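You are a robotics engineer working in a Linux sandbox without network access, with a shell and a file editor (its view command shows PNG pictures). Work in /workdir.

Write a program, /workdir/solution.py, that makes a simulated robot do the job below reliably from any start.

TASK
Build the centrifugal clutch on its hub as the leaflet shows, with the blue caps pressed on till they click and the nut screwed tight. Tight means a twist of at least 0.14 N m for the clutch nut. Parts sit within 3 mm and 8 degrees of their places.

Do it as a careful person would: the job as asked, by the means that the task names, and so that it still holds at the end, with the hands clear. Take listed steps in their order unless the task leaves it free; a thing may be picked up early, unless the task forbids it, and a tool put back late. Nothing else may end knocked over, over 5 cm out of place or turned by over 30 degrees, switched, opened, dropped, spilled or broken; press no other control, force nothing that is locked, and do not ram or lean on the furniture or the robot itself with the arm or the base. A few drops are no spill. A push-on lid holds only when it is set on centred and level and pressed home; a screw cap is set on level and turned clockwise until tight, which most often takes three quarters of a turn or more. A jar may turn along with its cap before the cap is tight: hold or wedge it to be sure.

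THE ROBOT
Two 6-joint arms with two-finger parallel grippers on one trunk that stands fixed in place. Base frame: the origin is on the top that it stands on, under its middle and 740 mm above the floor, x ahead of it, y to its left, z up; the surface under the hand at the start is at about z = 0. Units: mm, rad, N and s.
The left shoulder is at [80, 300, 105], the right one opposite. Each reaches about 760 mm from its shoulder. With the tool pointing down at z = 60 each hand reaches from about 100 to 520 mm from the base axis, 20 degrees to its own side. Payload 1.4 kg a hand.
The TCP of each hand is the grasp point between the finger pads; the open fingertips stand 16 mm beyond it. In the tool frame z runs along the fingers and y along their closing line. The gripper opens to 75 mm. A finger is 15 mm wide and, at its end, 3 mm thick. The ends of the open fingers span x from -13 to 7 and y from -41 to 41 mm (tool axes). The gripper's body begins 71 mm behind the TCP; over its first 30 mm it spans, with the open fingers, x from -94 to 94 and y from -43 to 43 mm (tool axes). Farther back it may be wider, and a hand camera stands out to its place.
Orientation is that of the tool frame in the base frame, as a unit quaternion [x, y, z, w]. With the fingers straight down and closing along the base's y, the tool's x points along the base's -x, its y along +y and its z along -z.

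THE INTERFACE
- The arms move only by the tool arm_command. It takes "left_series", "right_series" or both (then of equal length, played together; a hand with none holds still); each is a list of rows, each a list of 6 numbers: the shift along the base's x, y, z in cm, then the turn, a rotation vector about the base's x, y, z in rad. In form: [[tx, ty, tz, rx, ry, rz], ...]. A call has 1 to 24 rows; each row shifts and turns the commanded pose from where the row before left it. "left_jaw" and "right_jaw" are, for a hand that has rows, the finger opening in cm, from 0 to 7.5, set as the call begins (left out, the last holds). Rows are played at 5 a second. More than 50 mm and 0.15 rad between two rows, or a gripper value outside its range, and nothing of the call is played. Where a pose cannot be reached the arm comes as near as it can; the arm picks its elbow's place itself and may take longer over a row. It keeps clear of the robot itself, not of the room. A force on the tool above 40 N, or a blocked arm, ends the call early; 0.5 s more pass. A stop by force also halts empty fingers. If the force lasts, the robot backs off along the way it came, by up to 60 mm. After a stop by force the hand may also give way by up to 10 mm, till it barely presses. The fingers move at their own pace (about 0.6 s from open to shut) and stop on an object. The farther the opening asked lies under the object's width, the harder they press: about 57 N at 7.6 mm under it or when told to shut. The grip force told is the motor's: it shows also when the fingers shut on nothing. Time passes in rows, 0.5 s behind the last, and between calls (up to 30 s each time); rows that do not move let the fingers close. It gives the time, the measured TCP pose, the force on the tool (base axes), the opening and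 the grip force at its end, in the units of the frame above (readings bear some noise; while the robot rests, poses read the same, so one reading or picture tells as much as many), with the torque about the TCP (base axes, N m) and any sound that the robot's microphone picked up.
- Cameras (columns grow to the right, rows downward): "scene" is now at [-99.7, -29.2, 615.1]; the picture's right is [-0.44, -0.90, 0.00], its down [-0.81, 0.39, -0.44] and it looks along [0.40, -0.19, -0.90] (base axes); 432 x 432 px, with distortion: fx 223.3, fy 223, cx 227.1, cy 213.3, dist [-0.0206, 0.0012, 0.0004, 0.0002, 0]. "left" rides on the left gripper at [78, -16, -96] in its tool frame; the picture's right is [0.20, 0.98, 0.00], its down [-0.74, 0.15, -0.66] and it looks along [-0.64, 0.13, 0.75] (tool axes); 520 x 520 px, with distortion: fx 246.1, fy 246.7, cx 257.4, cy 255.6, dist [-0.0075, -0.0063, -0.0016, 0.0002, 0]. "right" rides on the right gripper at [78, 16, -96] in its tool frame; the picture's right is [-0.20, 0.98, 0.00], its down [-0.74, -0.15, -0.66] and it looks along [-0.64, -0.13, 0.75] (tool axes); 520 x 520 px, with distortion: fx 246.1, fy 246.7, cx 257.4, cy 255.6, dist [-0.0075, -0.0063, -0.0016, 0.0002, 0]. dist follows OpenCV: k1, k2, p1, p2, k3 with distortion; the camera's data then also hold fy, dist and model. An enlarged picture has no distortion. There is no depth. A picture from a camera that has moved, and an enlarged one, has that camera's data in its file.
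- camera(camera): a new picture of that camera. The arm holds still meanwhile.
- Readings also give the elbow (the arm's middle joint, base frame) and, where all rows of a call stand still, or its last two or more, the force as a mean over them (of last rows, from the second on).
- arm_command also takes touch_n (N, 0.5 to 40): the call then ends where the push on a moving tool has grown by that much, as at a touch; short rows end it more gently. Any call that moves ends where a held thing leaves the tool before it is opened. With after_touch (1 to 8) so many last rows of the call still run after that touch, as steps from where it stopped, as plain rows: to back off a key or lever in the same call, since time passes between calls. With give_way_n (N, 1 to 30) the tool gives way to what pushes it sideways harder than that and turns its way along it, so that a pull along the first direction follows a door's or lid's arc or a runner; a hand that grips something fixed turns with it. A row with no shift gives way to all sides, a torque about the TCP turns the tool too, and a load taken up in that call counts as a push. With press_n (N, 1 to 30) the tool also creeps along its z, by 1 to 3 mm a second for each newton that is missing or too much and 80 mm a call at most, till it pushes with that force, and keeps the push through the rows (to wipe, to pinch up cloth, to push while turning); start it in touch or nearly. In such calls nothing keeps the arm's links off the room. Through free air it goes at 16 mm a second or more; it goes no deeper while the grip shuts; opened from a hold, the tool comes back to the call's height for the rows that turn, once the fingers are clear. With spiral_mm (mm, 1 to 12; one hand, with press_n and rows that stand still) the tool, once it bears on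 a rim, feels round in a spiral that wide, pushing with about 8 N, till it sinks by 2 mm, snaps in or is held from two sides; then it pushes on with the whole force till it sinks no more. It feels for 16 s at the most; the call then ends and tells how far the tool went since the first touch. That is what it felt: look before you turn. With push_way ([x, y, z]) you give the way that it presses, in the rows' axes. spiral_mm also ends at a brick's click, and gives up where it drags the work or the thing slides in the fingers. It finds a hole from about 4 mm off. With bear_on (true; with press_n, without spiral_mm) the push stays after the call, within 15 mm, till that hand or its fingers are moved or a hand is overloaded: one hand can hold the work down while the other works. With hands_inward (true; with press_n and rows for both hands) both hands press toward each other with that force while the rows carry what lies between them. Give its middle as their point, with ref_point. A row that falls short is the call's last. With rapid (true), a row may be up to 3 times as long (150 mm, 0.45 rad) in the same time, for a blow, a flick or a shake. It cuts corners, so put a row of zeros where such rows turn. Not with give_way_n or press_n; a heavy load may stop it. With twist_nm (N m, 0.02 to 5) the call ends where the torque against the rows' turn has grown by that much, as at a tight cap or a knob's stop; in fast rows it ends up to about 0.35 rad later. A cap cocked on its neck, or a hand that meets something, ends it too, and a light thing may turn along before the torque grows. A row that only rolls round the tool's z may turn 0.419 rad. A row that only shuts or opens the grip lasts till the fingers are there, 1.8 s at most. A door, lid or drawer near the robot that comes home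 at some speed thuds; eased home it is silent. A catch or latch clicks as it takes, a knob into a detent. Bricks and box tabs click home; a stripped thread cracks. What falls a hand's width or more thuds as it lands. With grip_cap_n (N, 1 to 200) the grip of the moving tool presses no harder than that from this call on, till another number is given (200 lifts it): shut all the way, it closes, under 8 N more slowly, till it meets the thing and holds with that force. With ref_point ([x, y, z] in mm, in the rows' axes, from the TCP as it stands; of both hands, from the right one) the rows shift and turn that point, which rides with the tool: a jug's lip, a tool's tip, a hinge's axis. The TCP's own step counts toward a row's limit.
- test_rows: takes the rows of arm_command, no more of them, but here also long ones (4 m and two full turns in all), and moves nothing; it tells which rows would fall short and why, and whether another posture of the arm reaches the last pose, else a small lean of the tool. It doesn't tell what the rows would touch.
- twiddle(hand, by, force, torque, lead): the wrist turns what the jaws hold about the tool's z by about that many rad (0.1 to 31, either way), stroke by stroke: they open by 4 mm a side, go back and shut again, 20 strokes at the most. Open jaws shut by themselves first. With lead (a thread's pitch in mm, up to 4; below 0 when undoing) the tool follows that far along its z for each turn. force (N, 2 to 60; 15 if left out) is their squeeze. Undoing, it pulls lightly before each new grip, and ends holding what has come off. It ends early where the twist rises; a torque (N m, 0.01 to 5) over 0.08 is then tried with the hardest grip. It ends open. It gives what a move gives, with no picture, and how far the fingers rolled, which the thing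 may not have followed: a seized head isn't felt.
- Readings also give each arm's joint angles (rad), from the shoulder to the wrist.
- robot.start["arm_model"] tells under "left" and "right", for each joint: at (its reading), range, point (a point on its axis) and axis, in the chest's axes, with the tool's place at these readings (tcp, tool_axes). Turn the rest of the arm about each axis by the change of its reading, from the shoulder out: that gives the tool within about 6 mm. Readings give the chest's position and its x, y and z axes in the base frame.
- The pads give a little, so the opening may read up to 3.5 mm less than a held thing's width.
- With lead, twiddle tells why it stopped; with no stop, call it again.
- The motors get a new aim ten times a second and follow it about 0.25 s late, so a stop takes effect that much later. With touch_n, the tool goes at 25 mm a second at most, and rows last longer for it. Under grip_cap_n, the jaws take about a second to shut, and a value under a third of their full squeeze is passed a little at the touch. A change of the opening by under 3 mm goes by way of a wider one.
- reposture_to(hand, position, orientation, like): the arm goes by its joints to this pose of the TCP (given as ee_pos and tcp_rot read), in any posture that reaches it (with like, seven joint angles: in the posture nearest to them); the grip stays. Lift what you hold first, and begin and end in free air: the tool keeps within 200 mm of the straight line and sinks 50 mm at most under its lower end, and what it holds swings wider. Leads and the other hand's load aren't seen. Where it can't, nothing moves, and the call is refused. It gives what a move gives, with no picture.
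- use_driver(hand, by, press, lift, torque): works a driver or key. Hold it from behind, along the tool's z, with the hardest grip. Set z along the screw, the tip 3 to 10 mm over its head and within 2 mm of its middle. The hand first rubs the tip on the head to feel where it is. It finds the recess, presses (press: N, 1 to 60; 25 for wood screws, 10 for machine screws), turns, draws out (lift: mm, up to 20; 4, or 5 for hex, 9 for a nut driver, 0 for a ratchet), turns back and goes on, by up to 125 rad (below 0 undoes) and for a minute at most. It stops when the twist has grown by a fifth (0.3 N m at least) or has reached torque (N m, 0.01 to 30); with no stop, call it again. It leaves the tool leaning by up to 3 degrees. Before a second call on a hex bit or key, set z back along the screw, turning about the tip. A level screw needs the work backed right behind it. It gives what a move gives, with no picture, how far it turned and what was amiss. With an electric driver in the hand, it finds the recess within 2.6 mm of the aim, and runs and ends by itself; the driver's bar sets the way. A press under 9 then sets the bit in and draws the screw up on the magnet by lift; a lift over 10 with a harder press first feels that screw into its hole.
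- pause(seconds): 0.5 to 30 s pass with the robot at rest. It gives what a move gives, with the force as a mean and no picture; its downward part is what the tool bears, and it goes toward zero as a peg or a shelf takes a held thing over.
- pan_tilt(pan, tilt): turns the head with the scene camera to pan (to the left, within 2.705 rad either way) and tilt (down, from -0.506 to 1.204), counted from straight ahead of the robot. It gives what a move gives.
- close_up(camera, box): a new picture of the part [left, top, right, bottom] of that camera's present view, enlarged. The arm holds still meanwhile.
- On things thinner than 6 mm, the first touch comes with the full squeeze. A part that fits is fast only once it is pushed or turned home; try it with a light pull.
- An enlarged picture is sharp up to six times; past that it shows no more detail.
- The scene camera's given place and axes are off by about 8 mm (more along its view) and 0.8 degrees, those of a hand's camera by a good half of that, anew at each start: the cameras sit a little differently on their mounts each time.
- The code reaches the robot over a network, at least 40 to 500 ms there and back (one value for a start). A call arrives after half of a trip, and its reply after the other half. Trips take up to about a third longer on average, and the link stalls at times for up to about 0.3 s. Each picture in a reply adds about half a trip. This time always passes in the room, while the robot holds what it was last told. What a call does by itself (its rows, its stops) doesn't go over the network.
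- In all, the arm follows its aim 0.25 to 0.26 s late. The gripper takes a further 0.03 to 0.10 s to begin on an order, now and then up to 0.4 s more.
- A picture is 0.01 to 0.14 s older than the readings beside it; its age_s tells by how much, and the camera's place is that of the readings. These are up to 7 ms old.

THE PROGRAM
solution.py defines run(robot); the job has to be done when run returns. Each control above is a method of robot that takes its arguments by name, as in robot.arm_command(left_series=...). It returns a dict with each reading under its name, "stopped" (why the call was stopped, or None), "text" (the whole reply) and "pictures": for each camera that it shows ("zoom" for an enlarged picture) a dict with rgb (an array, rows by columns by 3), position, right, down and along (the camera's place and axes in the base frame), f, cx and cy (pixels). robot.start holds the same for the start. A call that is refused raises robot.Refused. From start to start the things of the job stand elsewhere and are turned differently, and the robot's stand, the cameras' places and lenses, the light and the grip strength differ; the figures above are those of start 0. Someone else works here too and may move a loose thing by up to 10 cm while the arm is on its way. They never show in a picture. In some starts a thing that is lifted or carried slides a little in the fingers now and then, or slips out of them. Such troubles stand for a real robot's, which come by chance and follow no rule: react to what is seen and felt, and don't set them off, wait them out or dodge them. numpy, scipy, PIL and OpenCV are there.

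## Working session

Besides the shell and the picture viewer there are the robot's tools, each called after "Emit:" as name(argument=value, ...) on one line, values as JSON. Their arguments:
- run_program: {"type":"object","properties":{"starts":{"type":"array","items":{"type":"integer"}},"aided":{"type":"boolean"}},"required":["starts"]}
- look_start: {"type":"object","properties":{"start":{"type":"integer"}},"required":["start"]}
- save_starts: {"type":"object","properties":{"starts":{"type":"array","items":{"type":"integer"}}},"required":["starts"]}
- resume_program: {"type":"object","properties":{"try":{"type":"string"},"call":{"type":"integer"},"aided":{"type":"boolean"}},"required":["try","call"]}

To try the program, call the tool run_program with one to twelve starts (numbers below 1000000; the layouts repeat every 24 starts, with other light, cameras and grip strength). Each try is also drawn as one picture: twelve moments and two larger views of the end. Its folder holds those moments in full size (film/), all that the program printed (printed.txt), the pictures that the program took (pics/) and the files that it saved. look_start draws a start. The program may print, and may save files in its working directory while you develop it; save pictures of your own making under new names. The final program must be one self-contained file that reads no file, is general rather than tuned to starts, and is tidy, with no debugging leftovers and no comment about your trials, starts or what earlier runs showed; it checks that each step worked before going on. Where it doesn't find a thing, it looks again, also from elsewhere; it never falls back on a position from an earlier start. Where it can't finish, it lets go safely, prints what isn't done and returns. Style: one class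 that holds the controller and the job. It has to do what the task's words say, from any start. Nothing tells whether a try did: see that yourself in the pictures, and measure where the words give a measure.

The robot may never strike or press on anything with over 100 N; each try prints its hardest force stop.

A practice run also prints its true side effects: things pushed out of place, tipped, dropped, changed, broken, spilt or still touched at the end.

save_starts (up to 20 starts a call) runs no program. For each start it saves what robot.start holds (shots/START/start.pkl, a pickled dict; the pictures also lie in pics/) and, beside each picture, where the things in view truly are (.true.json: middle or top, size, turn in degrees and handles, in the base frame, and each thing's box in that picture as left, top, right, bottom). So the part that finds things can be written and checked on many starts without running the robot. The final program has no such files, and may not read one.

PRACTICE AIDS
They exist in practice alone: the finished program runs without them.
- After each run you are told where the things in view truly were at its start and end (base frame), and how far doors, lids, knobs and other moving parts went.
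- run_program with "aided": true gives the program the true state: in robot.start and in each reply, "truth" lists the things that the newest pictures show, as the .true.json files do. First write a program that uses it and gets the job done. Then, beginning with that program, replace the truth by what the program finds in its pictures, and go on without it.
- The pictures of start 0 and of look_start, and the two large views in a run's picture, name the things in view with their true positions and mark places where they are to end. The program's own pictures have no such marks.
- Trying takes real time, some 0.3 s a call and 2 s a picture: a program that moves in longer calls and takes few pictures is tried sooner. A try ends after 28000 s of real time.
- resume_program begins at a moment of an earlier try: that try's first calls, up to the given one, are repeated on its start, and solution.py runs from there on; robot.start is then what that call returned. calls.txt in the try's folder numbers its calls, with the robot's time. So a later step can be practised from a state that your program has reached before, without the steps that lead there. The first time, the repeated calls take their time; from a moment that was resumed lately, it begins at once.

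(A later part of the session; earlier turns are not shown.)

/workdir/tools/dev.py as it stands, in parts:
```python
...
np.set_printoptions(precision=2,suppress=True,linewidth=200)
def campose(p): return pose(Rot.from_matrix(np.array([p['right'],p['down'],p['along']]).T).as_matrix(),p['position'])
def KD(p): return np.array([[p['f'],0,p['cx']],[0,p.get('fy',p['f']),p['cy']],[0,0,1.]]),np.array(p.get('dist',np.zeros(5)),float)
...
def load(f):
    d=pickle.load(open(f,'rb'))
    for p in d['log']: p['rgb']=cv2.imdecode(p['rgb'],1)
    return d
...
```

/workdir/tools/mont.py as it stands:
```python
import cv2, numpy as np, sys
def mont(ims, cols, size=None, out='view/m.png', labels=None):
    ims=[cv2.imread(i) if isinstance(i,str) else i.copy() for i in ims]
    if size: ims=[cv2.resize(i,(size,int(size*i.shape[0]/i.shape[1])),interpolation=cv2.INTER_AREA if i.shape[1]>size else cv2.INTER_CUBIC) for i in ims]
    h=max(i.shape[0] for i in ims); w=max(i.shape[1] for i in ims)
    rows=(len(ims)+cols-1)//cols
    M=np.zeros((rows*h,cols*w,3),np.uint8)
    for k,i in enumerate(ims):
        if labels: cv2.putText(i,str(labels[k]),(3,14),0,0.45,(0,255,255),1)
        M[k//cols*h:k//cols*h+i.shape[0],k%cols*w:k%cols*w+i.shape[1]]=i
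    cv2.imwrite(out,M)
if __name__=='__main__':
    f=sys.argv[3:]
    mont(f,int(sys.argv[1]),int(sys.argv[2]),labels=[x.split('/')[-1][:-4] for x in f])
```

View /workdir/view/m.png

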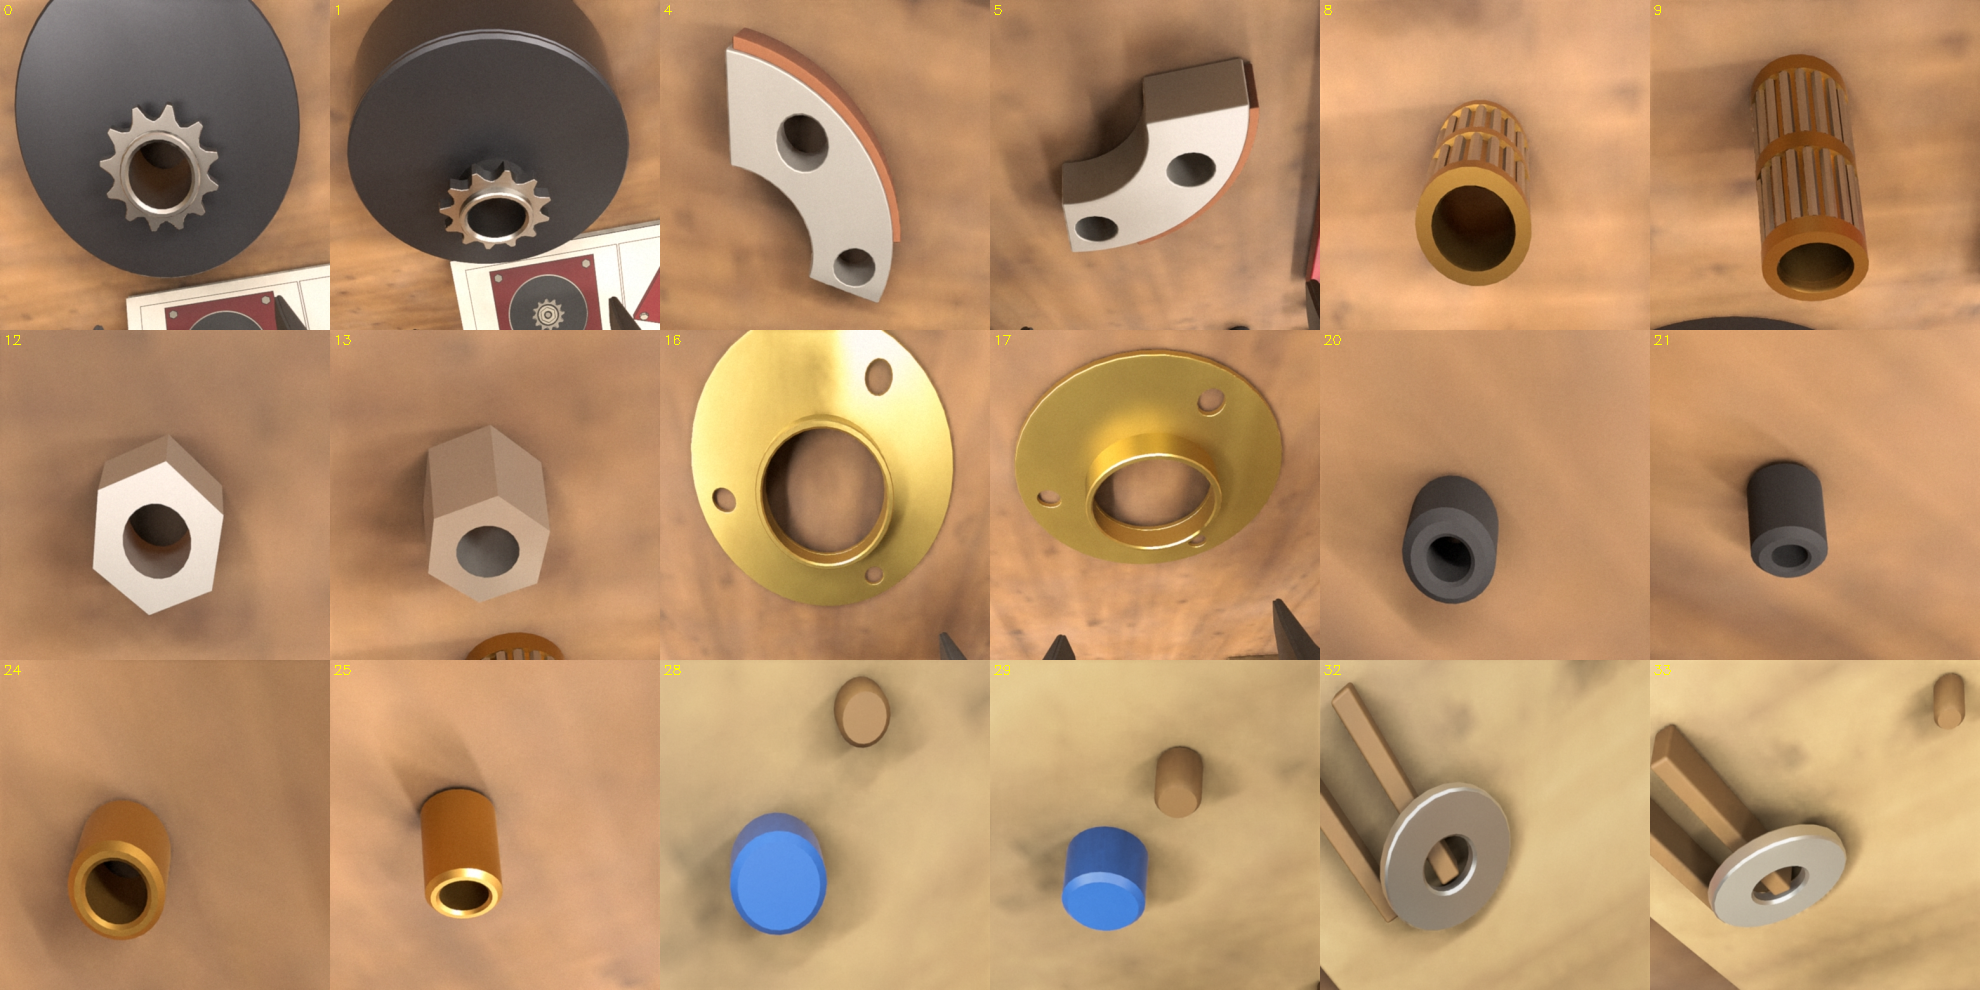

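View /workdir/view/a.png

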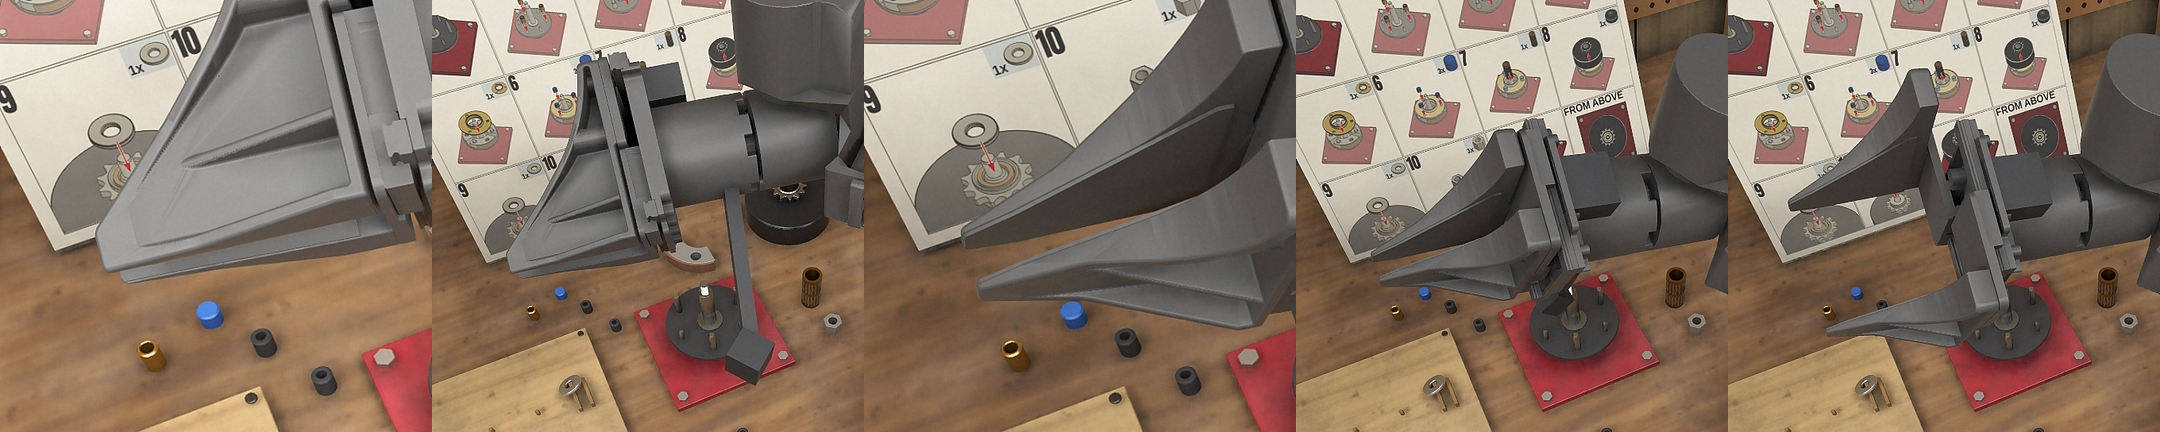

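```bash
cd /workdir; mkdir -p src; cat > src/a_geom.py <<'E'
"""Build a centrifugal clutch on its hub with a two-armed robot.

The arms are soft and their readings are a few millimetres and degrees off, so
every grasp and every fit is steered by the hand's own camera: edge models of
the hub, the parts and the fingertips are fitted to enlarged pictures.
Lengths are in mm, angles in rad, and a pose is a 4 x 4 matrix.
"""
from types import SimpleNamespace as Record

import cv2
import numpy as np
from scipy.spatial.transform import Rotation

DEG = np.pi / 180
X, Y, Z = np.eye(3)


# ---------------------------------------------------------------- poses

def norm(v):
    return np.linalg.norm(v, axis=-1)


def unit(v):
    return v / np.maximum(norm(v), 1e-9)[..., None]


def rot(vector):
    """The rotation matrix of a rotation vector."""
    return cv2.Rodrigues(np.asarray(vector, float))[0]


def rotvec(R):
    return Rotation.from_matrix(R[:3, :3]).as_rotvec()


def pose(R=None, p=(0, 0, 0)):
    T = np.eye(4)
    if R is not None:
        T[:3, :3] = R[:3, :3]
    T[:3, 3] = p
    return T


def shift(x, y, z):
    return pose(p=(x, y, z))


def spin(angle):
    return pose(rot(Z * angle))


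def inv(T):
    return pose(T[:3, :3].T, -T[:3, :3].T @ T[:3, 3])


def apply(T, points):
    return np.asarray(points, float) @ T[:3, :3].T + T[:3, 3]


def nudge(step):
    """The pose of a small step: a shift and a rotation vector."""
    return pose(rot(step[3:]), step[:3])


def step_of(T):
    return np.r_[T[:3, 3], rotvec(T)]


def swing(a, b):
    """The shortest rotation that takes direction a to direction b."""
    axis = np.cross(a, b)
    if norm(axis) < 1e-9:
        axis = np.cross(a, [0.6, 0.8, 0]) * 1e-8
    return rot(axis / norm(axis) * np.arctan2(norm(axis), np.dot(a, b)))


def angle_between(a, b):
    return np.arctan2(norm(np.cross(a, b)), np.dot(a, b))


def heading(v):
    return np.arctan2(v[1], v[0])


def wrap(angle, period=2 * np.pi):
    return (angle + period / 2) % period - period / 2


def polar(radius, angle):
    return np.stack([radius * np.cos(angle), radius * np.sin(angle)], -1)


# ---------------------------------------------------------------- shapes
# A shape has sharp edges (point, tangent), samples of its round walls for
# their outline (x, y, radius, z, slope), and upright solids that hide things.

def shape(edges=(), walls=(), solids=(), hulls=()):
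    return Record(edges=np.reshape(edges, (-1, 6)), walls=np.reshape(walls, (-1, 5)),
                  solids=list(solids), hulls=list(hulls))


def join(*shapes):
    return shape(np.vstack([s.edges for s in shapes]), np.vstack([s.walls for s in shapes]),
                 sum((s.solids for s in shapes), []), sum((s.hulls for s in shapes), []))


def fractions(length, step):
    n = max(1, int(round(length / step)))
    return (np.arange(n) + 0.5) / n


def line(a, b, step=1.5):
    a, b = np.asarray(a, float), np.asarray(b, float)
    t = fractions(norm(b - a), step)[:, None]
    return shape(np.c_[a + t * (b - a), np.tile(unit(b - a), (len(t), 1))])


def rim(radius, z, at=(0, 0)):
    a = 2 * np.pi * fractions(18 * np.sqrt(radius), 1)
    return shape(np.c_[at + polar(radius, a), np.full(len(a), z), polar(1, a + np.pi / 2), 0 * a])


def tube(radius, z0, z1, at=(0, 0), bore=0.0, top_radius=None, step=1.0):
    """A round wall without its rims."""
    top_radius = radius if top_radius is None else top_radius
    slope = (radius - top_radius) / (z1 - z0)
    walls = [(*at, radius + t * (top_radius - radius), z0 + t * (z1 - z0), slope)
             for t in fractions(z1 - z0, step)]
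    solid = Record(at=np.array(at, float), radius=min(radius, top_radius), bore=bore,
                   z0=z0, z1=z1, inside=None)
    return shape(walls=walls, solids=[solid])


def prism(corners, z0, z1, step=1.5):
    """An upright prism over a polygon."""
    corners = np.asarray(corners, float)
    ahead = np.roll(corners, -1, 0) - corners
    sharp = (unit(ahead) * unit(np.roll(ahead, 1, 0))).sum(1) < 0.8
    lines = [line((*c, z), (*(c + d), z), step) for c, d in zip(corners, ahead) for z in (z0, z1)]
    lines += [line((*c, z0), (*c, z1), step) for c in corners[sharp]]
    radius = norm(corners).max() + 1
    inside = np.zeros((int(8 * radius) + 1,) * 2, np.uint8)
    cv2.fillPoly(inside, [np.round(4 * (corners + radius)).astype(np.int32)], 1)
    solid = Record(at=np.zeros(2), radius=radius, bore=0.0, z0=z0, z1=z1,
                   inside=cv2.erode(inside, np.ones((3, 3), np.uint8)) > 0)
    return join(*lines, shape(solids=[solid]))


def outline(form, eye):
    """Points and tangents of all the edges and contours of a shape seen from eye."""
    found = [form.edges]
    if len(form.walls):
        at, (radius, z, slope) = form.walls[:, :2], form.walls[:, 2:].T
        cosine = (radius - slope * (eye[2] - z)) / np.maximum(norm(eye[:2] - at), 1e-6)
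        seen = np.abs(cosine) < 0.95
        for side in (-1, 1):
            out = polar(1, heading((eye[:2] - at).T) + side * np.arccos(np.clip(cosine, -1, 1)))
            tangent = unit(np.c_[-slope[:, None] * out, np.ones(len(z))])
            found.append(np.c_[at + radius[:, None] * out, z, tangent][seen])
    for hull in form.hulls:
        rays = (hull - eye) @ swing(Z, unit(hull.mean(0) - eye))
        ring = hull[cv2.convexHull(np.float32(rays[:, :2] / rays[:, 2:] * 1000), returnPoints=False)[:, 0]]
        found += [line(a, b, 0.8).edges for a, b in zip(ring, np.roll(ring, -1, 0))
                  if max(a[2], b[2]) > hull[:, 2].min() + 1]
    return np.vstack(found)


def hidden(form, points, eye, margin):
    """Which points have one of the shape's solids, grown by margin, between them and eye."""
    ray = eye - points
    rise = np.where(np.abs(ray[:, 2]) < 1e-6, 1e-6, ray[:, 2])
    run = np.maximum((ray[:, :2] ** 2).sum(1), 1e-9)
    result = np.zeros(len(points), bool)
    for solid in form.solids:
        ta, tb = (solid.z0 + 0.1 - points[:, 2]) / rise, (solid.z1 - 0.1 - points[:, 2]) / rise
        t0, t1 = np.maximum(np.minimum(ta, tb), 0), np.minimum(np.maximum(ta, tb), 1)
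        start = points[:, :2] - solid.at
        nearest = np.clip(-(start * ray[:, :2]).sum(1) / run, t0, t1)
        hit = (t0 < t1) & (norm(start + nearest[:, None] * ray[:, :2]) < solid.radius + margin)
        if hit.any() and (solid.bore or solid.inside is not None):
            t = t0[hit, None] + (t1 - t0)[hit, None] * np.linspace(0, 1, 12)
            path = start[hit, None] + t[..., None] * ray[hit, None, :2]
            if solid.inside is None:
                hit[hit] = norm(path).max(1) > solid.bore - margin
            else:
                cell = np.clip(np.round(4 * (path + solid.radius)), 0, len(solid.inside) - 1).astype(int)
                hit[hit] = solid.inside[cell[..., 1], cell[..., 0]].any(1)
        result |= hit
    return result


# ---------------------------------------------------------------- pictures

def make_view(picture):
    """A picture with its lens and the camera's pose as the robot reads it."""
    axes = np.array([picture["right"], picture["down"], picture["along"]]).T
    lens = np.array([[picture["f"], 0, picture["cx"]],
                     [0, picture.get("fy", picture["f"]), picture["cy"]], [0, 0, 1]])
    return Record(rgb=picture["rgb"], smooth=cv2.GaussianBlur(np.float32(picture["rgb"]), (0, 0), 0.8),
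                  lens=lens, f=picture["f"], dist=np.array(picture.get("dist", np.zeros(5)), float),
                  pose=pose(Rotation.from_matrix(axes).as_matrix(), picture["position"]),
                  masked=np.zeros(picture["rgb"].shape[:2], np.uint8))


def project(view, points):
    """The pixels of points given in the camera's frame."""
    points = np.asarray(points, float)
    xy = np.clip(points[..., :2] / np.maximum(points[..., 2:], 1), -1.7, 1.7)
    if view.dist.any():
        k1, k2, p1, p2, k3 = view.dist
        x, y, r2 = xy[..., 0], xy[..., 1], (xy ** 2).sum(-1)
        gain = 1 + r2 * (k1 + r2 * (k2 + r2 * k3))
        xy = np.stack([x * gain + 2 * p1 * x * y + p2 * (r2 + 2 * x * x),
                       y * gain + 2 * p2 * x * y + p1 * (r2 + 2 * y * y)], -1)
    return xy * np.diag(view.lens)[:2] + view.lens[:2, 2]


def on_plane(view, pixels, z):
    """Where the rays through these pixels meet the level plane at height z."""
    xy = cv2.undistortPoints(np.array(pixels, float).reshape(-1, 1, 2), view.lens, view.dist)[:, 0]
    rays = np.c_[xy, np.ones(len(xy))] @ view.pose[:3, :3].T
    return view.pose[:3, 3] + rays * (z - view.pose[2, 3]) / np.minimum(rays[:, 2:], -1e-3)


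def sample(image, pixels):
    pixels = np.float32(pixels)
    return cv2.remap(image, pixels[..., 0], pixels[..., 1], cv2.INTER_LINEAR,
                     borderMode=cv2.BORDER_REPLICATE)


def in_picture(view, pixels, border=3):
    size = np.array(view.masked.shape[::-1])
    cell = np.clip(np.round(pixels), 0, size - 1).astype(int)
    within = ((pixels > border) & (pixels < size - 1 - border)).all(-1)
    return within & (view.masked[cell[..., 1], cell[..., 0]] == 0)


def visible_edges(view, form, T, others=()):
    """Points, pixels and picture normals of the edges that a shape at T shows to the camera."""
    eye = inv(T)[:3, 3]
    edges = outline(form, eye)
    points = apply(T, edges[:, :3])
    pixels = project(view, points)
    along = project(view, points + edges[:, 3:] @ T[:3, :3].T * 0.1) - pixels
    keep = in_picture(view, pixels) & (points[:, 2] > 20)
    keep &= norm(along) > 0.02 * view.f / np.maximum(points[:, 2], 20)
    keep[keep] = ~hidden(form, edges[keep, :3], eye, -0.1)
    for other, where in others:
        back = inv(where)
        keep[keep] = ~hidden(other, apply(back, points[keep]), back[:3, 3], 0.6)
    return edges[keep, :3], pixels[keep], unit(along[keep]) @ [[0, 1], [-1, 0]]


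def edge_profiles(view, pixels, normals, reach):
    """The colour contrast across each edge point, for offsets from -reach to reach."""
    offsets = np.arange(-reach - 1, reach + 2)
    across = pixels[:, None] + offsets[:, None] * normals[:, None]
    side = (normals @ [[0, 1.3], [-1.3, 0]])[:, None]
    colour = sum(sample(view.smooth, across + k * side) for k in (-1, 0, 1)) / 3
    level = colour[:, 1:-1].mean(-1)
    return norm(colour[:, 2:] - colour[:, :-2]) / np.sqrt((level + 25) / 125) / 2


def nearest_edges(view, pixels, normals, reach):
    """For each point the offset of the likeliest picture edge, and how much it counts."""
    span = int(np.ceil(reach)) + 1
    contrast = edge_profiles(view, pixels, normals, span)
    before, here, after = contrast[:, :-2], contrast[:, 1:-1], contrast[:, 2:]
    offsets = np.arange(1 - span, span)
    strength = np.where((here >= before) & (here > after), np.clip(here - 1.3, 0, None), 0)
    strength = strength / (strength + 2.5)
    best = (strength * np.exp(-(offsets / (0.8 * reach)) ** 2)).argmax(1)
    a, b, c, weight = (v[np.arange(len(best)), best] for v in (before, here, after, strength))
    return offsets[best] + np.clip((c - a) / np.maximum(2 * (2 * b - a - c), 1e-6), -0.5, 0.5), weight


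def fit(view, form, T, spread, reach, others=(), prior=None):
    """Fit a shape's pose T (camera frame) to the picture's edges.

    spread holds the six standard deviations of the pose about prior in the shape's own axes,
    and reach is how many pixels the first guess may be off. The score is the share of the
    shape's edges that the picture confirms.
    """
    prior = T if prior is None else prior
    stiffness = np.diag(1 / np.square(spread)) if np.ndim(spread) == 1 else np.linalg.inv(spread)
    reaches = [max(2.5, reach * 0.62 ** k) for k in range(3 + int(np.log(max(reach / 2.5, 1)) / 0.48))]
    for reach in reaches:
        points, pixels, normals = visible_edges(view, form, T, others)
        if len(points) < 12:
            return Record(pose=prior, score=0.0, count=0, info=np.zeros((6, 6)))
        offset, weight = nearest_edges(view, pixels, normals, reach)
        seen = apply(T, points)
        pull = np.c_[normals, -(normals * seen[:, :2]).sum(1) / seen[:, 2]] * view.f / seen[:, 2:]
        pull = pull @ T[:3, :3]
        J = np.c_[pull, np.cross(points, pull)]
        drift, step = step_of(inv(prior) @ T), np.zeros(6)
        for scale in (0.6, 0.4, 0.3):
            w = weight / (1 + ((offset - J @ step) / (scale * reach)) ** 2) ** 2 / (0.6 * reach) ** 2
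            info = J.T @ (J * w[:, None])
            step = np.linalg.solve(info + stiffness, J.T @ (w * offset) - stiffness @ drift)
        T = T @ nudge(step)
    score = np.mean(np.minimum(1.5 * weight, 1) * np.exp(-((offset - J @ step) / 1.3) ** 2))
    return Record(pose=T, score=score, count=len(points), info=info)
E
cat > tools/geofit.py <<'E'
import sys; sys.path[:0]=['tools','src']
import pickle
from a_geom import *
from dev import load
from mont import mont
from scipy.spatial import cKDTree
def draw(view,items,crop=None,k=1):
    im=cv2.resize(view.rgb[...,::-1].copy(),None,fx=k,fy=k,interpolation=cv2.INTER_CUBIC)
    for i,(form,T) in enumerate(items):
        for u in visible_edges(view,form,T,items[:i]+items[i+1:])[1]:
            cv2.circle(im,tuple(np.round(((u+.5)*k-.5)*8).astype(int)),8,[(0,255,0),(255,0,255),(255,255,0)][i%3],-1,cv2.LINE_AA,3)
    return im
def geofit(build,P,free,views,Ts,reaches=(8,6,4,3,2.5,2.5),sig=1.0):
    P=dict(P); P0=dict(P); n=len(free)
    for reach in reaches:
        form=build(P); pert=[build({**P,k:P[k]+1e-4}) for k in free]
        H=np.zeros((n+6*len(views),)*2); g=np.zeros(len(H))
        for i,(v,T) in enumerate(zip(views,Ts)):
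            eye=inv(T)[:3,3]; pts,px,nr=visible_edges(v,form,T); off,w=nearest_edges(v,px,nr,reach)
            E=outline(form,eye)[:,:3]; idx=cKDTree(E).query(pts)[1]
            seen=apply(T,pts); pull=np.c_[nr,-(nr*seen[:,:2]).sum(1)/seen[:,2]]*v.f/seen[:,2:]@T[:3,:3]
            J=np.zeros((len(pts),len(H))); J[:,n+6*i:n+6*i+6]=np.c_[pull,np.cross(pts,pull)]
            for j,f2 in enumerate(pert):
                E2=outline(f2,eye)[:,:3]
                if len(E2)==len(E): J[:,j]=((E2-E)[idx]*pull).sum(1)/1e-4
            w=w/(1+(off/(.5*reach))**2)**2/reach**2
            H+=J.T@(J*w[:,None]); g+=J.T@(w*off)
        d=np.r_[np.full(n,1/sig**2),np.tile([.01,.01,.01,10,10,10],len(views))]
        g[:n]-=np.array([P[k]-P0[k] for k in free])/sig**2*.1
        s=np.linalg.solve(H+np.diag(d),g)
        for j,k in enumerate(free): P[k]+=s[j]
        Ts=[T@nudge(s[n+6*i:n+6*i+6]) for i,T in enumerate(Ts)]
    print({k:round(float(P[k]),2) for k in free},[round(fit(v,build(P),T,[1,1,1,.02,.02,.02],2.5).score,2).item() for v,T in zip(views,Ts)])
    return P,Ts
E
cat > tools/fithub.py <<'E'
from geofit import *
def hub(p):
    S=[prism(polar(p['ph']*2**.5,(45+90*np.arange(4))*DEG),0,p['pz'],3.1)]
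    for a in 45+90*np.arange(4): S.append(prism(polar(p['br'],a*DEG)+polar(p['bh'],(p['ba']+60*np.arange(6))*DEG),p['pz'],p['bz'],2.9))
    S+=[tube(p['dr'],p['d0'],p['dz']),rim(p['dr'],p['dz']),rim(p['dr'],p['d0']),tube(p['cr'],p['dz'],p['cz']),rim(p['cr'],p['cz']),tube(p['sr'],p['cz'],p['sz']),tube(p['tr'],p['sz']+2,p['tz']-1.5),rim(p['tt'],p['tz'])]
    for k in range(6):
        at=polar(p['R'],(p['a0']+60*k)*DEG); g='ls'[k%2]
        S+=[tube(p[g+'pr'],p['dz'],p[g+'pz']-2,at),rim(p[g+'pt'],p[g+'pz'],at)]
    return join(*S)
if __name__=='__main__':
    d=load('data/hub0.pkl'); Tc,Xp=pickle.load(open('ba0.pkl','rb'))
    L=[p for p in d['log'] if 'box' in p][:9]; F=[p for p in d['log'] if 'box' not in p]
    H=shift(*Xp['T'][:2],0)@spin(.5*DEG)
    P=dict(ph=71,pz=8,br=86,bh=5.7,ba=0,bz=11.5,dr=50,d0=34,dz=38,cr=12,cz=39.5,sr=7.5,sz=86,tr=5,tt=4,tz=102.3,R=37.5,a0=44,lpr=3.5,lpt=2.4,lpz=64.5,spr=2.5,spt=1.8,spz=51.6)
    V=[make_view(p) for p in L+F]; Ts=[inv(T)@H for T in Tc+Tc]
    P,Ts=geofit(hub,P,[k for k in P if k not in('R',)],V,Ts,reaches=(12,10,8,6,5,4,3,3,2.5,2.5,2.5))
    for a,b in zip(Ts[:9],Ts[9:]): print(step_of(b@inv(a))*[1,1,1,246,246,246])
    mont([draw(V[i],[(hub(P),Ts[i])],k=1.4) for i in (3,4)],2)
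    pickle.dump((P,Ts),open('data/hubfit.pkl','wb'))
E
python3 tools/fithub.py
```

```text
{'ph': 71.65, 'pz': 7.23, 'br': 86.37, 'bh': 6.18, 'ba': 0.03, 'bz': 11.32, 'dr': 49.59, 'd0': 32.79, 'dz': 38.17, 'cr': 14.16, 'cz': 40.36, 'sr': 7.45, 'sz': 86.01, 'tr': 4.97, 'tt': 4.34, 'tz': 102.68, 'a0': 44.03, 'lpr': 3.48, 'lpt': 2.46, 'lpz': 64.8, 'spr': 2.48, 'spt': 1.76, 'spz': 51.88} [0.82, 0.87, 0.87, 0.9, 0.79, 0.81, 0.82, 0.88, 0.89, 0.84, 0.82, 0.84, 0.87, 0.78, 0.74, 0.77, 0.85, 0.82]
[-0.15 -0.58 -0.02 -0.34 -0.2   0.13]
[-0.33 -0.34  0.08 -0.06  0.24 -0.04]
[-0.34 -0.13 -0.07  0.06  0.2   0.11]
[ 0.   -0.31  0.06 -0.13 -0.14 -0.22]
[ 0.07 -0.49 -0.07 -0.18 -0.15 -0.36]
[-0.21  0.06  0.24  0.57  0.28 -0.  ]
[-0.38  0.05 -0.07  0.3   0.2   0.01]
[ 0.3   0.    0.29  0.35 -0.39 -0.56]
[-0.02  0.23  0.07  0.46 -0.07 -0.18]
```

View /workdir/view/m.png

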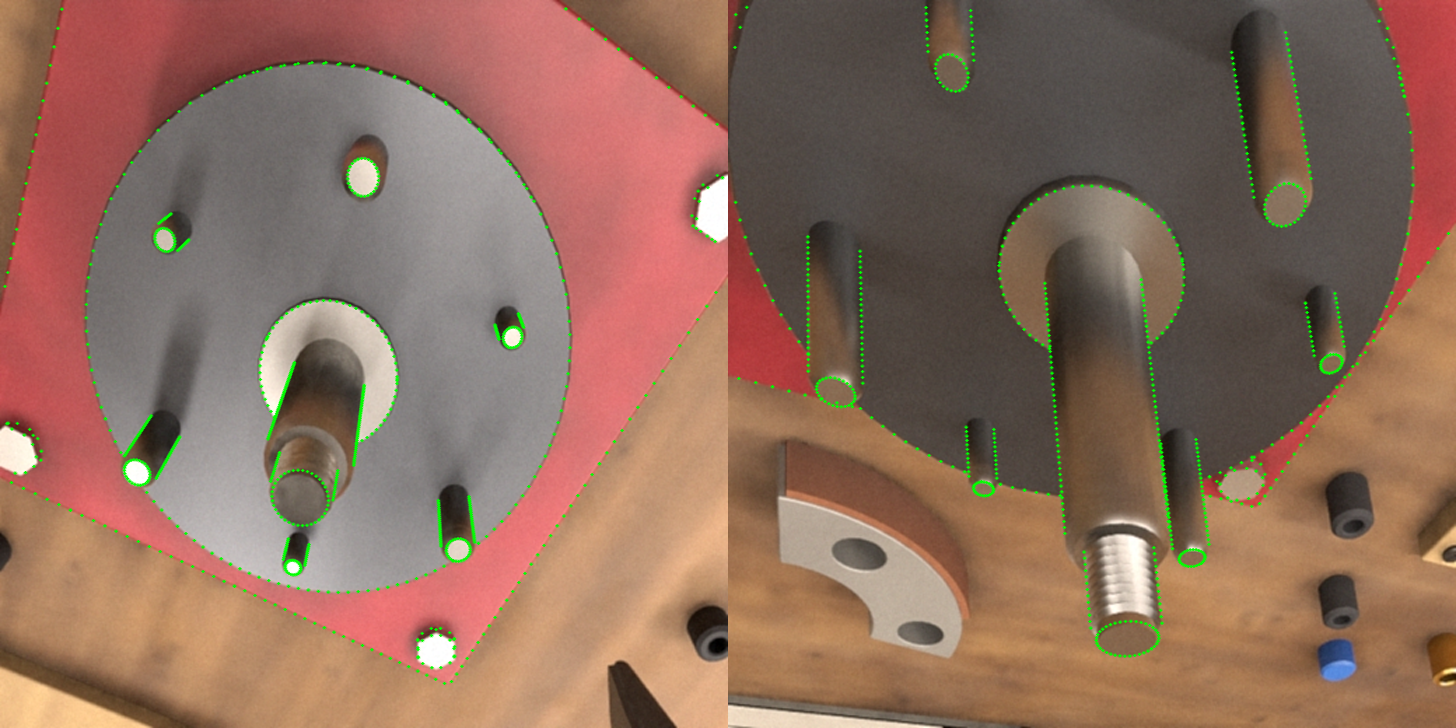

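```bash
cd /workdir; cat >> src/a_geom.py <<'E'


def edge_field(image):
    """Per pixel the edge direction as a doubled-angle vector, long where the edge is clear."""
    image = cv2.GaussianBlur(np.float32(image), (0, 0), 0.7)
    gx, gy = (cv2.Sobel(image, -1, dx, 1 - dx, scale=1 / 8) for dx in (1, 0))
    xx, yy, xy = (gx * gx).sum(-1), (gy * gy).sum(-1), (gx * gy).sum(-1)
    floor = 0.4 * (image.mean(-1) + 25)
    return np.dstack([xx - yy, 2 * xy]) / (xx + yy + floor)[..., None]


def match_edges(field, pixels, normals, centre):
    """For each place of the field, how well edges drawn round centre match when moved there."""
    half = int(np.abs(pixels - centre).max()) + 2
    cells = np.round(pixels - centre).astype(int) + half
    kernel = np.zeros((2 * half + 1, 2 * half + 1, 2), np.float32)
    np.add.at(kernel, (cells[:, 1], cells[:, 0]), polar(1 / len(cells), 2 * heading(normals.T)))
    return sum(cv2.filter2D(field[..., k], -1, kernel[..., k], borderType=cv2.BORDER_CONSTANT)
               for k in (0, 1))


def search(view, form, guesses, radius, grain, others=(), keep=3):
    """The best poses among the guesses (camera frame), each slid sideways by up to radius."""
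    scale = min(1.0, guesses[0][2, 3] / view.f / grain)
    field = edge_field(cv2.resize(view.rgb, None, fx=scale, fy=scale, interpolation=cv2.INTER_AREA))
    field[cv2.resize(view.masked, field.shape[1::-1], interpolation=cv2.INTER_NEAREST) > 0] = 0
    grid = np.dstack(np.meshgrid(np.arange(field.shape[1]), np.arange(field.shape[0])))
    found = []
    for T in guesses:
        points, pixels, normals = visible_edges(view, form, T, others)
        if len(points) < 12:
            continue
        pixels = (pixels + 0.5) * scale - 0.5
        centre, cell = np.round(pixels.mean(0)), apply(T, points.mean(0))[2] / view.f / scale
        away = norm(grid - centre) * cell / radius
        score = np.where(away < 1, match_edges(field, pixels, normals, centre) * (1 - 0.15 * away ** 2), -1)
        for _ in range(keep):
            row, column = np.unravel_index(score.argmax(), score.shape)
            found.append((score[row, column], shift(*(grid[row, column] - centre) * cell, 0) @ T))
            score[max(row - 3, 0):row + 4, max(column - 3, 0):column + 4] = -1
    return [T for _, T in sorted(found, key=lambda item: -item[0])[:keep]]


def locate(view, form, guesses, radius, grain, spread, others=(), keep=3):
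    """Search round the guesses and return the best of the fits, or None."""
    fits = [fit(view, form, T, spread, max(3.0, 2.2 * grain * view.f / T[2, 3]), others)
            for T in search(view, form, guesses, radius, grain, others, keep)]
    return max(fits, key=lambda result: result.score, default=None)
E
cat > tools/fitparts.py <<'E'
from geofit import *
def sleeve(p):
    S=[tube(p['r'],0,p['h']-p['c']),rim(p['r'],p['b']),rim(p['r'],p['h']-p['c']),rim(p['t'],p['h'])]
    if 'i' in p: S.append(rim(p['i'],p['h']))
    return join(*S)
def bearing(p): return join(tube(p['r'],0,p['h']),rim(p['t'],0),rim(p['t'],p['h']),rim(p['i'],p['h']))
def nut(p): return join(prism(polar(p['r'],(30+60*np.arange(6))*DEG),0,p['h'],1.03),rim(p['i'],p['h']))
def plate(p): return join(tube(p['r'],0,p['t'],bore=p['i']),rim(p['r'],0),rim(p['r'],p['t']),tube(p['o'],0,p['h'],bore=p['i']),rim(p['o'],p['t']),rim(p['o'],p['h']),rim(p['i'],p['h']),rim(p['i'],0),*[rim(p['hr'],p['t'],polar(p['R'],(p['a']+120*k)*DEG)) for k in range(3)])
def drum(p):
    a=(p['a']+np.arange(48)//4*30+np.tile([-p['w'],-2,2,p['w']],12))*DEG
    return join(tube(p['r'],0,p['t']),rim(p['r'],0),rim(p['r2'],p['t']),prism(polar(np.tile([p['root'],p['tip'],p['tip'],p['root']],12),a),p['s0'],p['s1'],2.9),tube(p['o'],p['t'],p['h']),rim(p['o'],p['h']),rim(p['i'],p['h']))
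def shoe(p):
    a=np.linspace(p['a0'],p['a1'],15)*DEG; b=np.linspace(p['l0'],p['l1'],13)*DEG
    return join(prism(np.r_[polar(p['ro'],a),polar(p['ri'],a[::-1])],0,p['h']),prism(np.r_[polar(p['rl'],b),polar(p['ro']-1,b[::-1])],p['lz0'],p['lz']),rim(p['h1'],p['h'],polar(37.7,0)),rim(p['h2'],p['h'],polar(37.7,60*DEG)))
M=dict(bush=(sleeve,dict(r=6,h=16,c=.8,t=5.2,i=4,b=.4),'h'),damper=(sleeve,dict(r=6,h=14,c=1.2,t=4.8,i=3,b=.5),'h'),cap=(sleeve,dict(r=6.5,h=10,c=1.1,t=5.6,b=0),'h'),washer=(sleeve,dict(r=14,h=3,c=.4,t=13.5,i=5.5,b=.2),'r'),
 bearing=(bearing,dict(r=11.1,t=11.1,h=48,i=8.1),'h'),nut=(nut,dict(r=10.97,h=15,i=5.2),'r'),plate=(plate,dict(r=47,t=2,i=20,o=22,h=11,hr=4.3,R=37.7,a=0),'R'),
 drum=(drum,dict(r=55,r2=55,t=34,a=0,w=10,root=17,tip=21.5,s0=40,s1=45,o=13.5,i=11.7,h=48),'h'),shoe=(shoe,dict(a0=-13,a1=93,l0=14,l1=91,ro=47,ri=27,rl=50,h=16,lz0=1,lz=15,h1=6.5,h2=6.5),''))
d=load('data/geo.pkl'); truth=pickle.load(open('data/truth.pkl','rb'))[0]; out=[]; R={}
for kind,(b,P,fix) in M.items():
    V=[make_view(p) for p in d['log'] if p['tag']==kind]
    t=min([t for t in truth if t['kind']==kind],key=lambda t:norm(on_plane(V[0],[260,260],10)[0]-t['centre']))
    W=shift(*t['centre'][:2],t['centre'][2]-P['h']/2)@spin(t['yaw']*DEG); G=[W]
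    if kind=='shoe': G=[W@spin(a*DEG)@shift(*-polar(33,40*DEG),0) for a in range(0,360,5)]
    if kind=='plate': G=[W@spin(a*DEG) for a in range(0,120,4)]
    if kind=='drum': G=[W@spin(a*DEG) for a in range(0,30,5)]
    if kind=='washer': G=[W@pose(rot([*polar(27*DEG,a*DEG),0])) for a in range(0,360,20)]
    gr=dict(shoe=1.2,plate=1.5,drum=1.5,bearing=.8,washer=.6).get(kind,.4)
    Ts=[locate(v,b(P),[inv(v.pose)@shift(0,0,dz)@g for g in G for dz in(-10,-5,0,5)],25,gr,[5,5,5,.03,.03,.1],keep=8).pose for v in V]
    print(kind,end=' '); P,Ts=geofit(b,P,[k for k in P if k not in(fix,'b')],V,Ts,reaches=(14,12,10,8,6,5,4,3,3,2.5,2.5),sig=3); R[kind]=P
    im=draw(V[1],[(b(P),Ts[1])]); out.append(im)
mont(out,5,400); pickle.dump(R,open('data/partfit.pkl','wb'))
E
python3 tools/fitparts.py
```

```text
bush {'r': 5.85, 'c': 0.93, 't': 5.04, 'i': 4.23} [0.88, 0.82, 0.88, 0.8]
damper {'r': 6.23, 'c': 0.97, 't': 5.09, 'i': 2.92} [0.83, 0.65, 0.77, 0.78]
cap {'r': 6.55, 'c': 1.11, 't': 5.57} [0.89, 0.86, 0.91, 0.83]
washer {'h': 2.86, 'c': 0.38, 't': 13.5, 'i': 5.94} [0.62, 0.88, 0.86, 0.64]
bearing {'r': 11.37, 't': 11.42, 'i': 8.24} [0.82, 0.83, 0.86, 0.78]
nut {'h': 14.98, 'i': 5.24} [0.96, 0.95, 0.94, 0.89]
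plate {'r': 47.08, 't': 1.32, 'i': 22.04, 'o': 22.01, 'h': 9.96, 'hr': 4.15, 'a': -0.0} [0.76, 0.81, 0.76, 0.72]
drum {'r': 55.45, 'r2': 55.59, 't': 33.47, 'a': -0.07, 'w': 12.43, 'root': 17.89, 'tip': 22.64, 's0': 41.59, 's1': 45.86, 'o': 13.24, 'i': 12.11} [0.7, 0.42, 0.53, 0.56]
shoe {'a0': -13.8, 'a1': 90.18, 'l0': 11.93, 'l1': 90.17, 'ro': 49.03, 'ri': 25.12, 'rl': 51.18, 'h': 16.84, 'lz0': 0.5, 'lz': 14.71, 'h1': 6.61, 'h2': 6.65} [0.67, 0.58, 0.47, 0.69]
```

View /workdir/view/m.png

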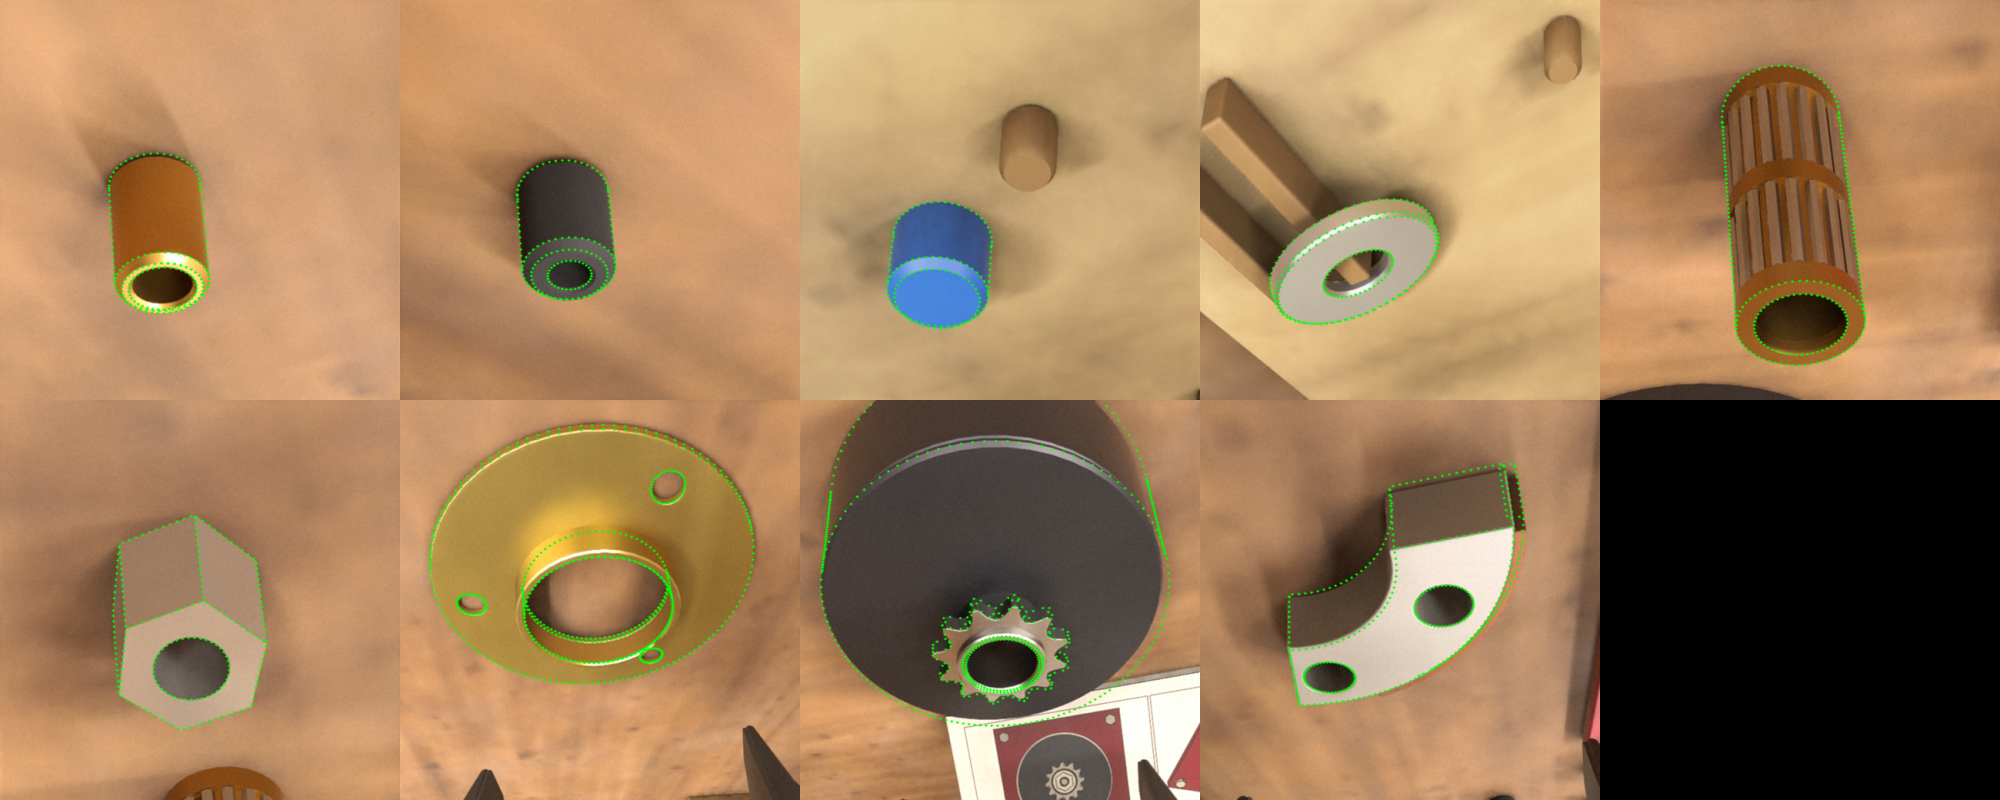

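```bash
cd /workdir
python3 - <<'E'
import re
s=open('tools/fitparts.py').read()
s=s.replace("r=47,t=2,i=20,o=22,h=11","r=47,t=2,i=22,o=24.3,h=11")
s=s.replace("tube(p['r'],0,p['t']),rim(p['r'],0),rim(p['r2'],p['t'])","tube(p['r'],0,p['t']-3),rim(p['r'],0),rim(p['r3'],p['t3']),rim(p['r2'],p['t'])")
s=s.replace("r=55,r2=55,t=34,a=0,w=10,root=17,tip=21.5,s0=40,s1=45,o=13.5,i=11.7,h=48),'h')","r=55.5,r2=53.8,r3=55.5,t3=32,t=33.5,a=0,w=10,root=17.5,tip=22.3,s0=41,s1=45,o=14.5,i=12,h=48),'r')")
s=s.replace("a0=-13,a1=93,l0=14,l1=91,ro=47,ri=27,rl=50,h=16","a0=-14,a1=90,l0=12,l1=90,ro=49,ri=26.5,rl=52,h=16")
s=s.replace("for kind,(b,P,fix) in M.items():\n","for kind,(b,P,fix) in list(M.items())[6:]:\n").replace("out.append(im)","out+=[im,draw(V[2],[(b(P),Ts[2])])]").replace("mont(out,5,400)","mont(out,3,500)")
open('tools/fitparts2.py','w').write(s)
E
python3 tools/fitparts2.py
python3 - <<'E'
import sys; sys.path[:0]=['tools']
from geofit import *
out=[]
for s in (0,5):
    d=load(f'data/s{s}.pkl'); L=[p for p in d['log'] if p['tag']=='jaw']
    out+=[L[i]['rgb'][60:330,:,::-1] for i in ((0,2,4) if s else (4,6,7))]
mont(out,3,out='view/a.png')
E
```

```text
plate {'r': 47.08, 't': 1.31, 'i': 22.09, 'o': 24.29, 'h': 9.88, 'hr': 4.16, 'a': -0.0} [0.81, 0.79, 0.76, 0.78]
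drum {'r2': 54.96, 'r3': 55.68, 't3': 31.59, 't': 32.56, 'a': 0.01, 'w': 11.18, 'root': 18.03, 'tip': 22.74, 's0': 41.27, 's1': 45.76, 'o': 14.62, 'i': 11.91, 'h': 47.35} [0.76, 0.36, 0.79, 0.76]
shoe {'a0': -13.67, 'a1': 89.82, 'l0': 12.18, 'l1': 89.25, 'ro': 49.16, 'ri': 24.3, 'rl': 51.64, 'h': 15.3, 'lz0': -0.64, 'lz': 14.87, 'h1': 6.58, 'h2': 6.64} [0.85, 0.83, 0.88, 0.86]
```

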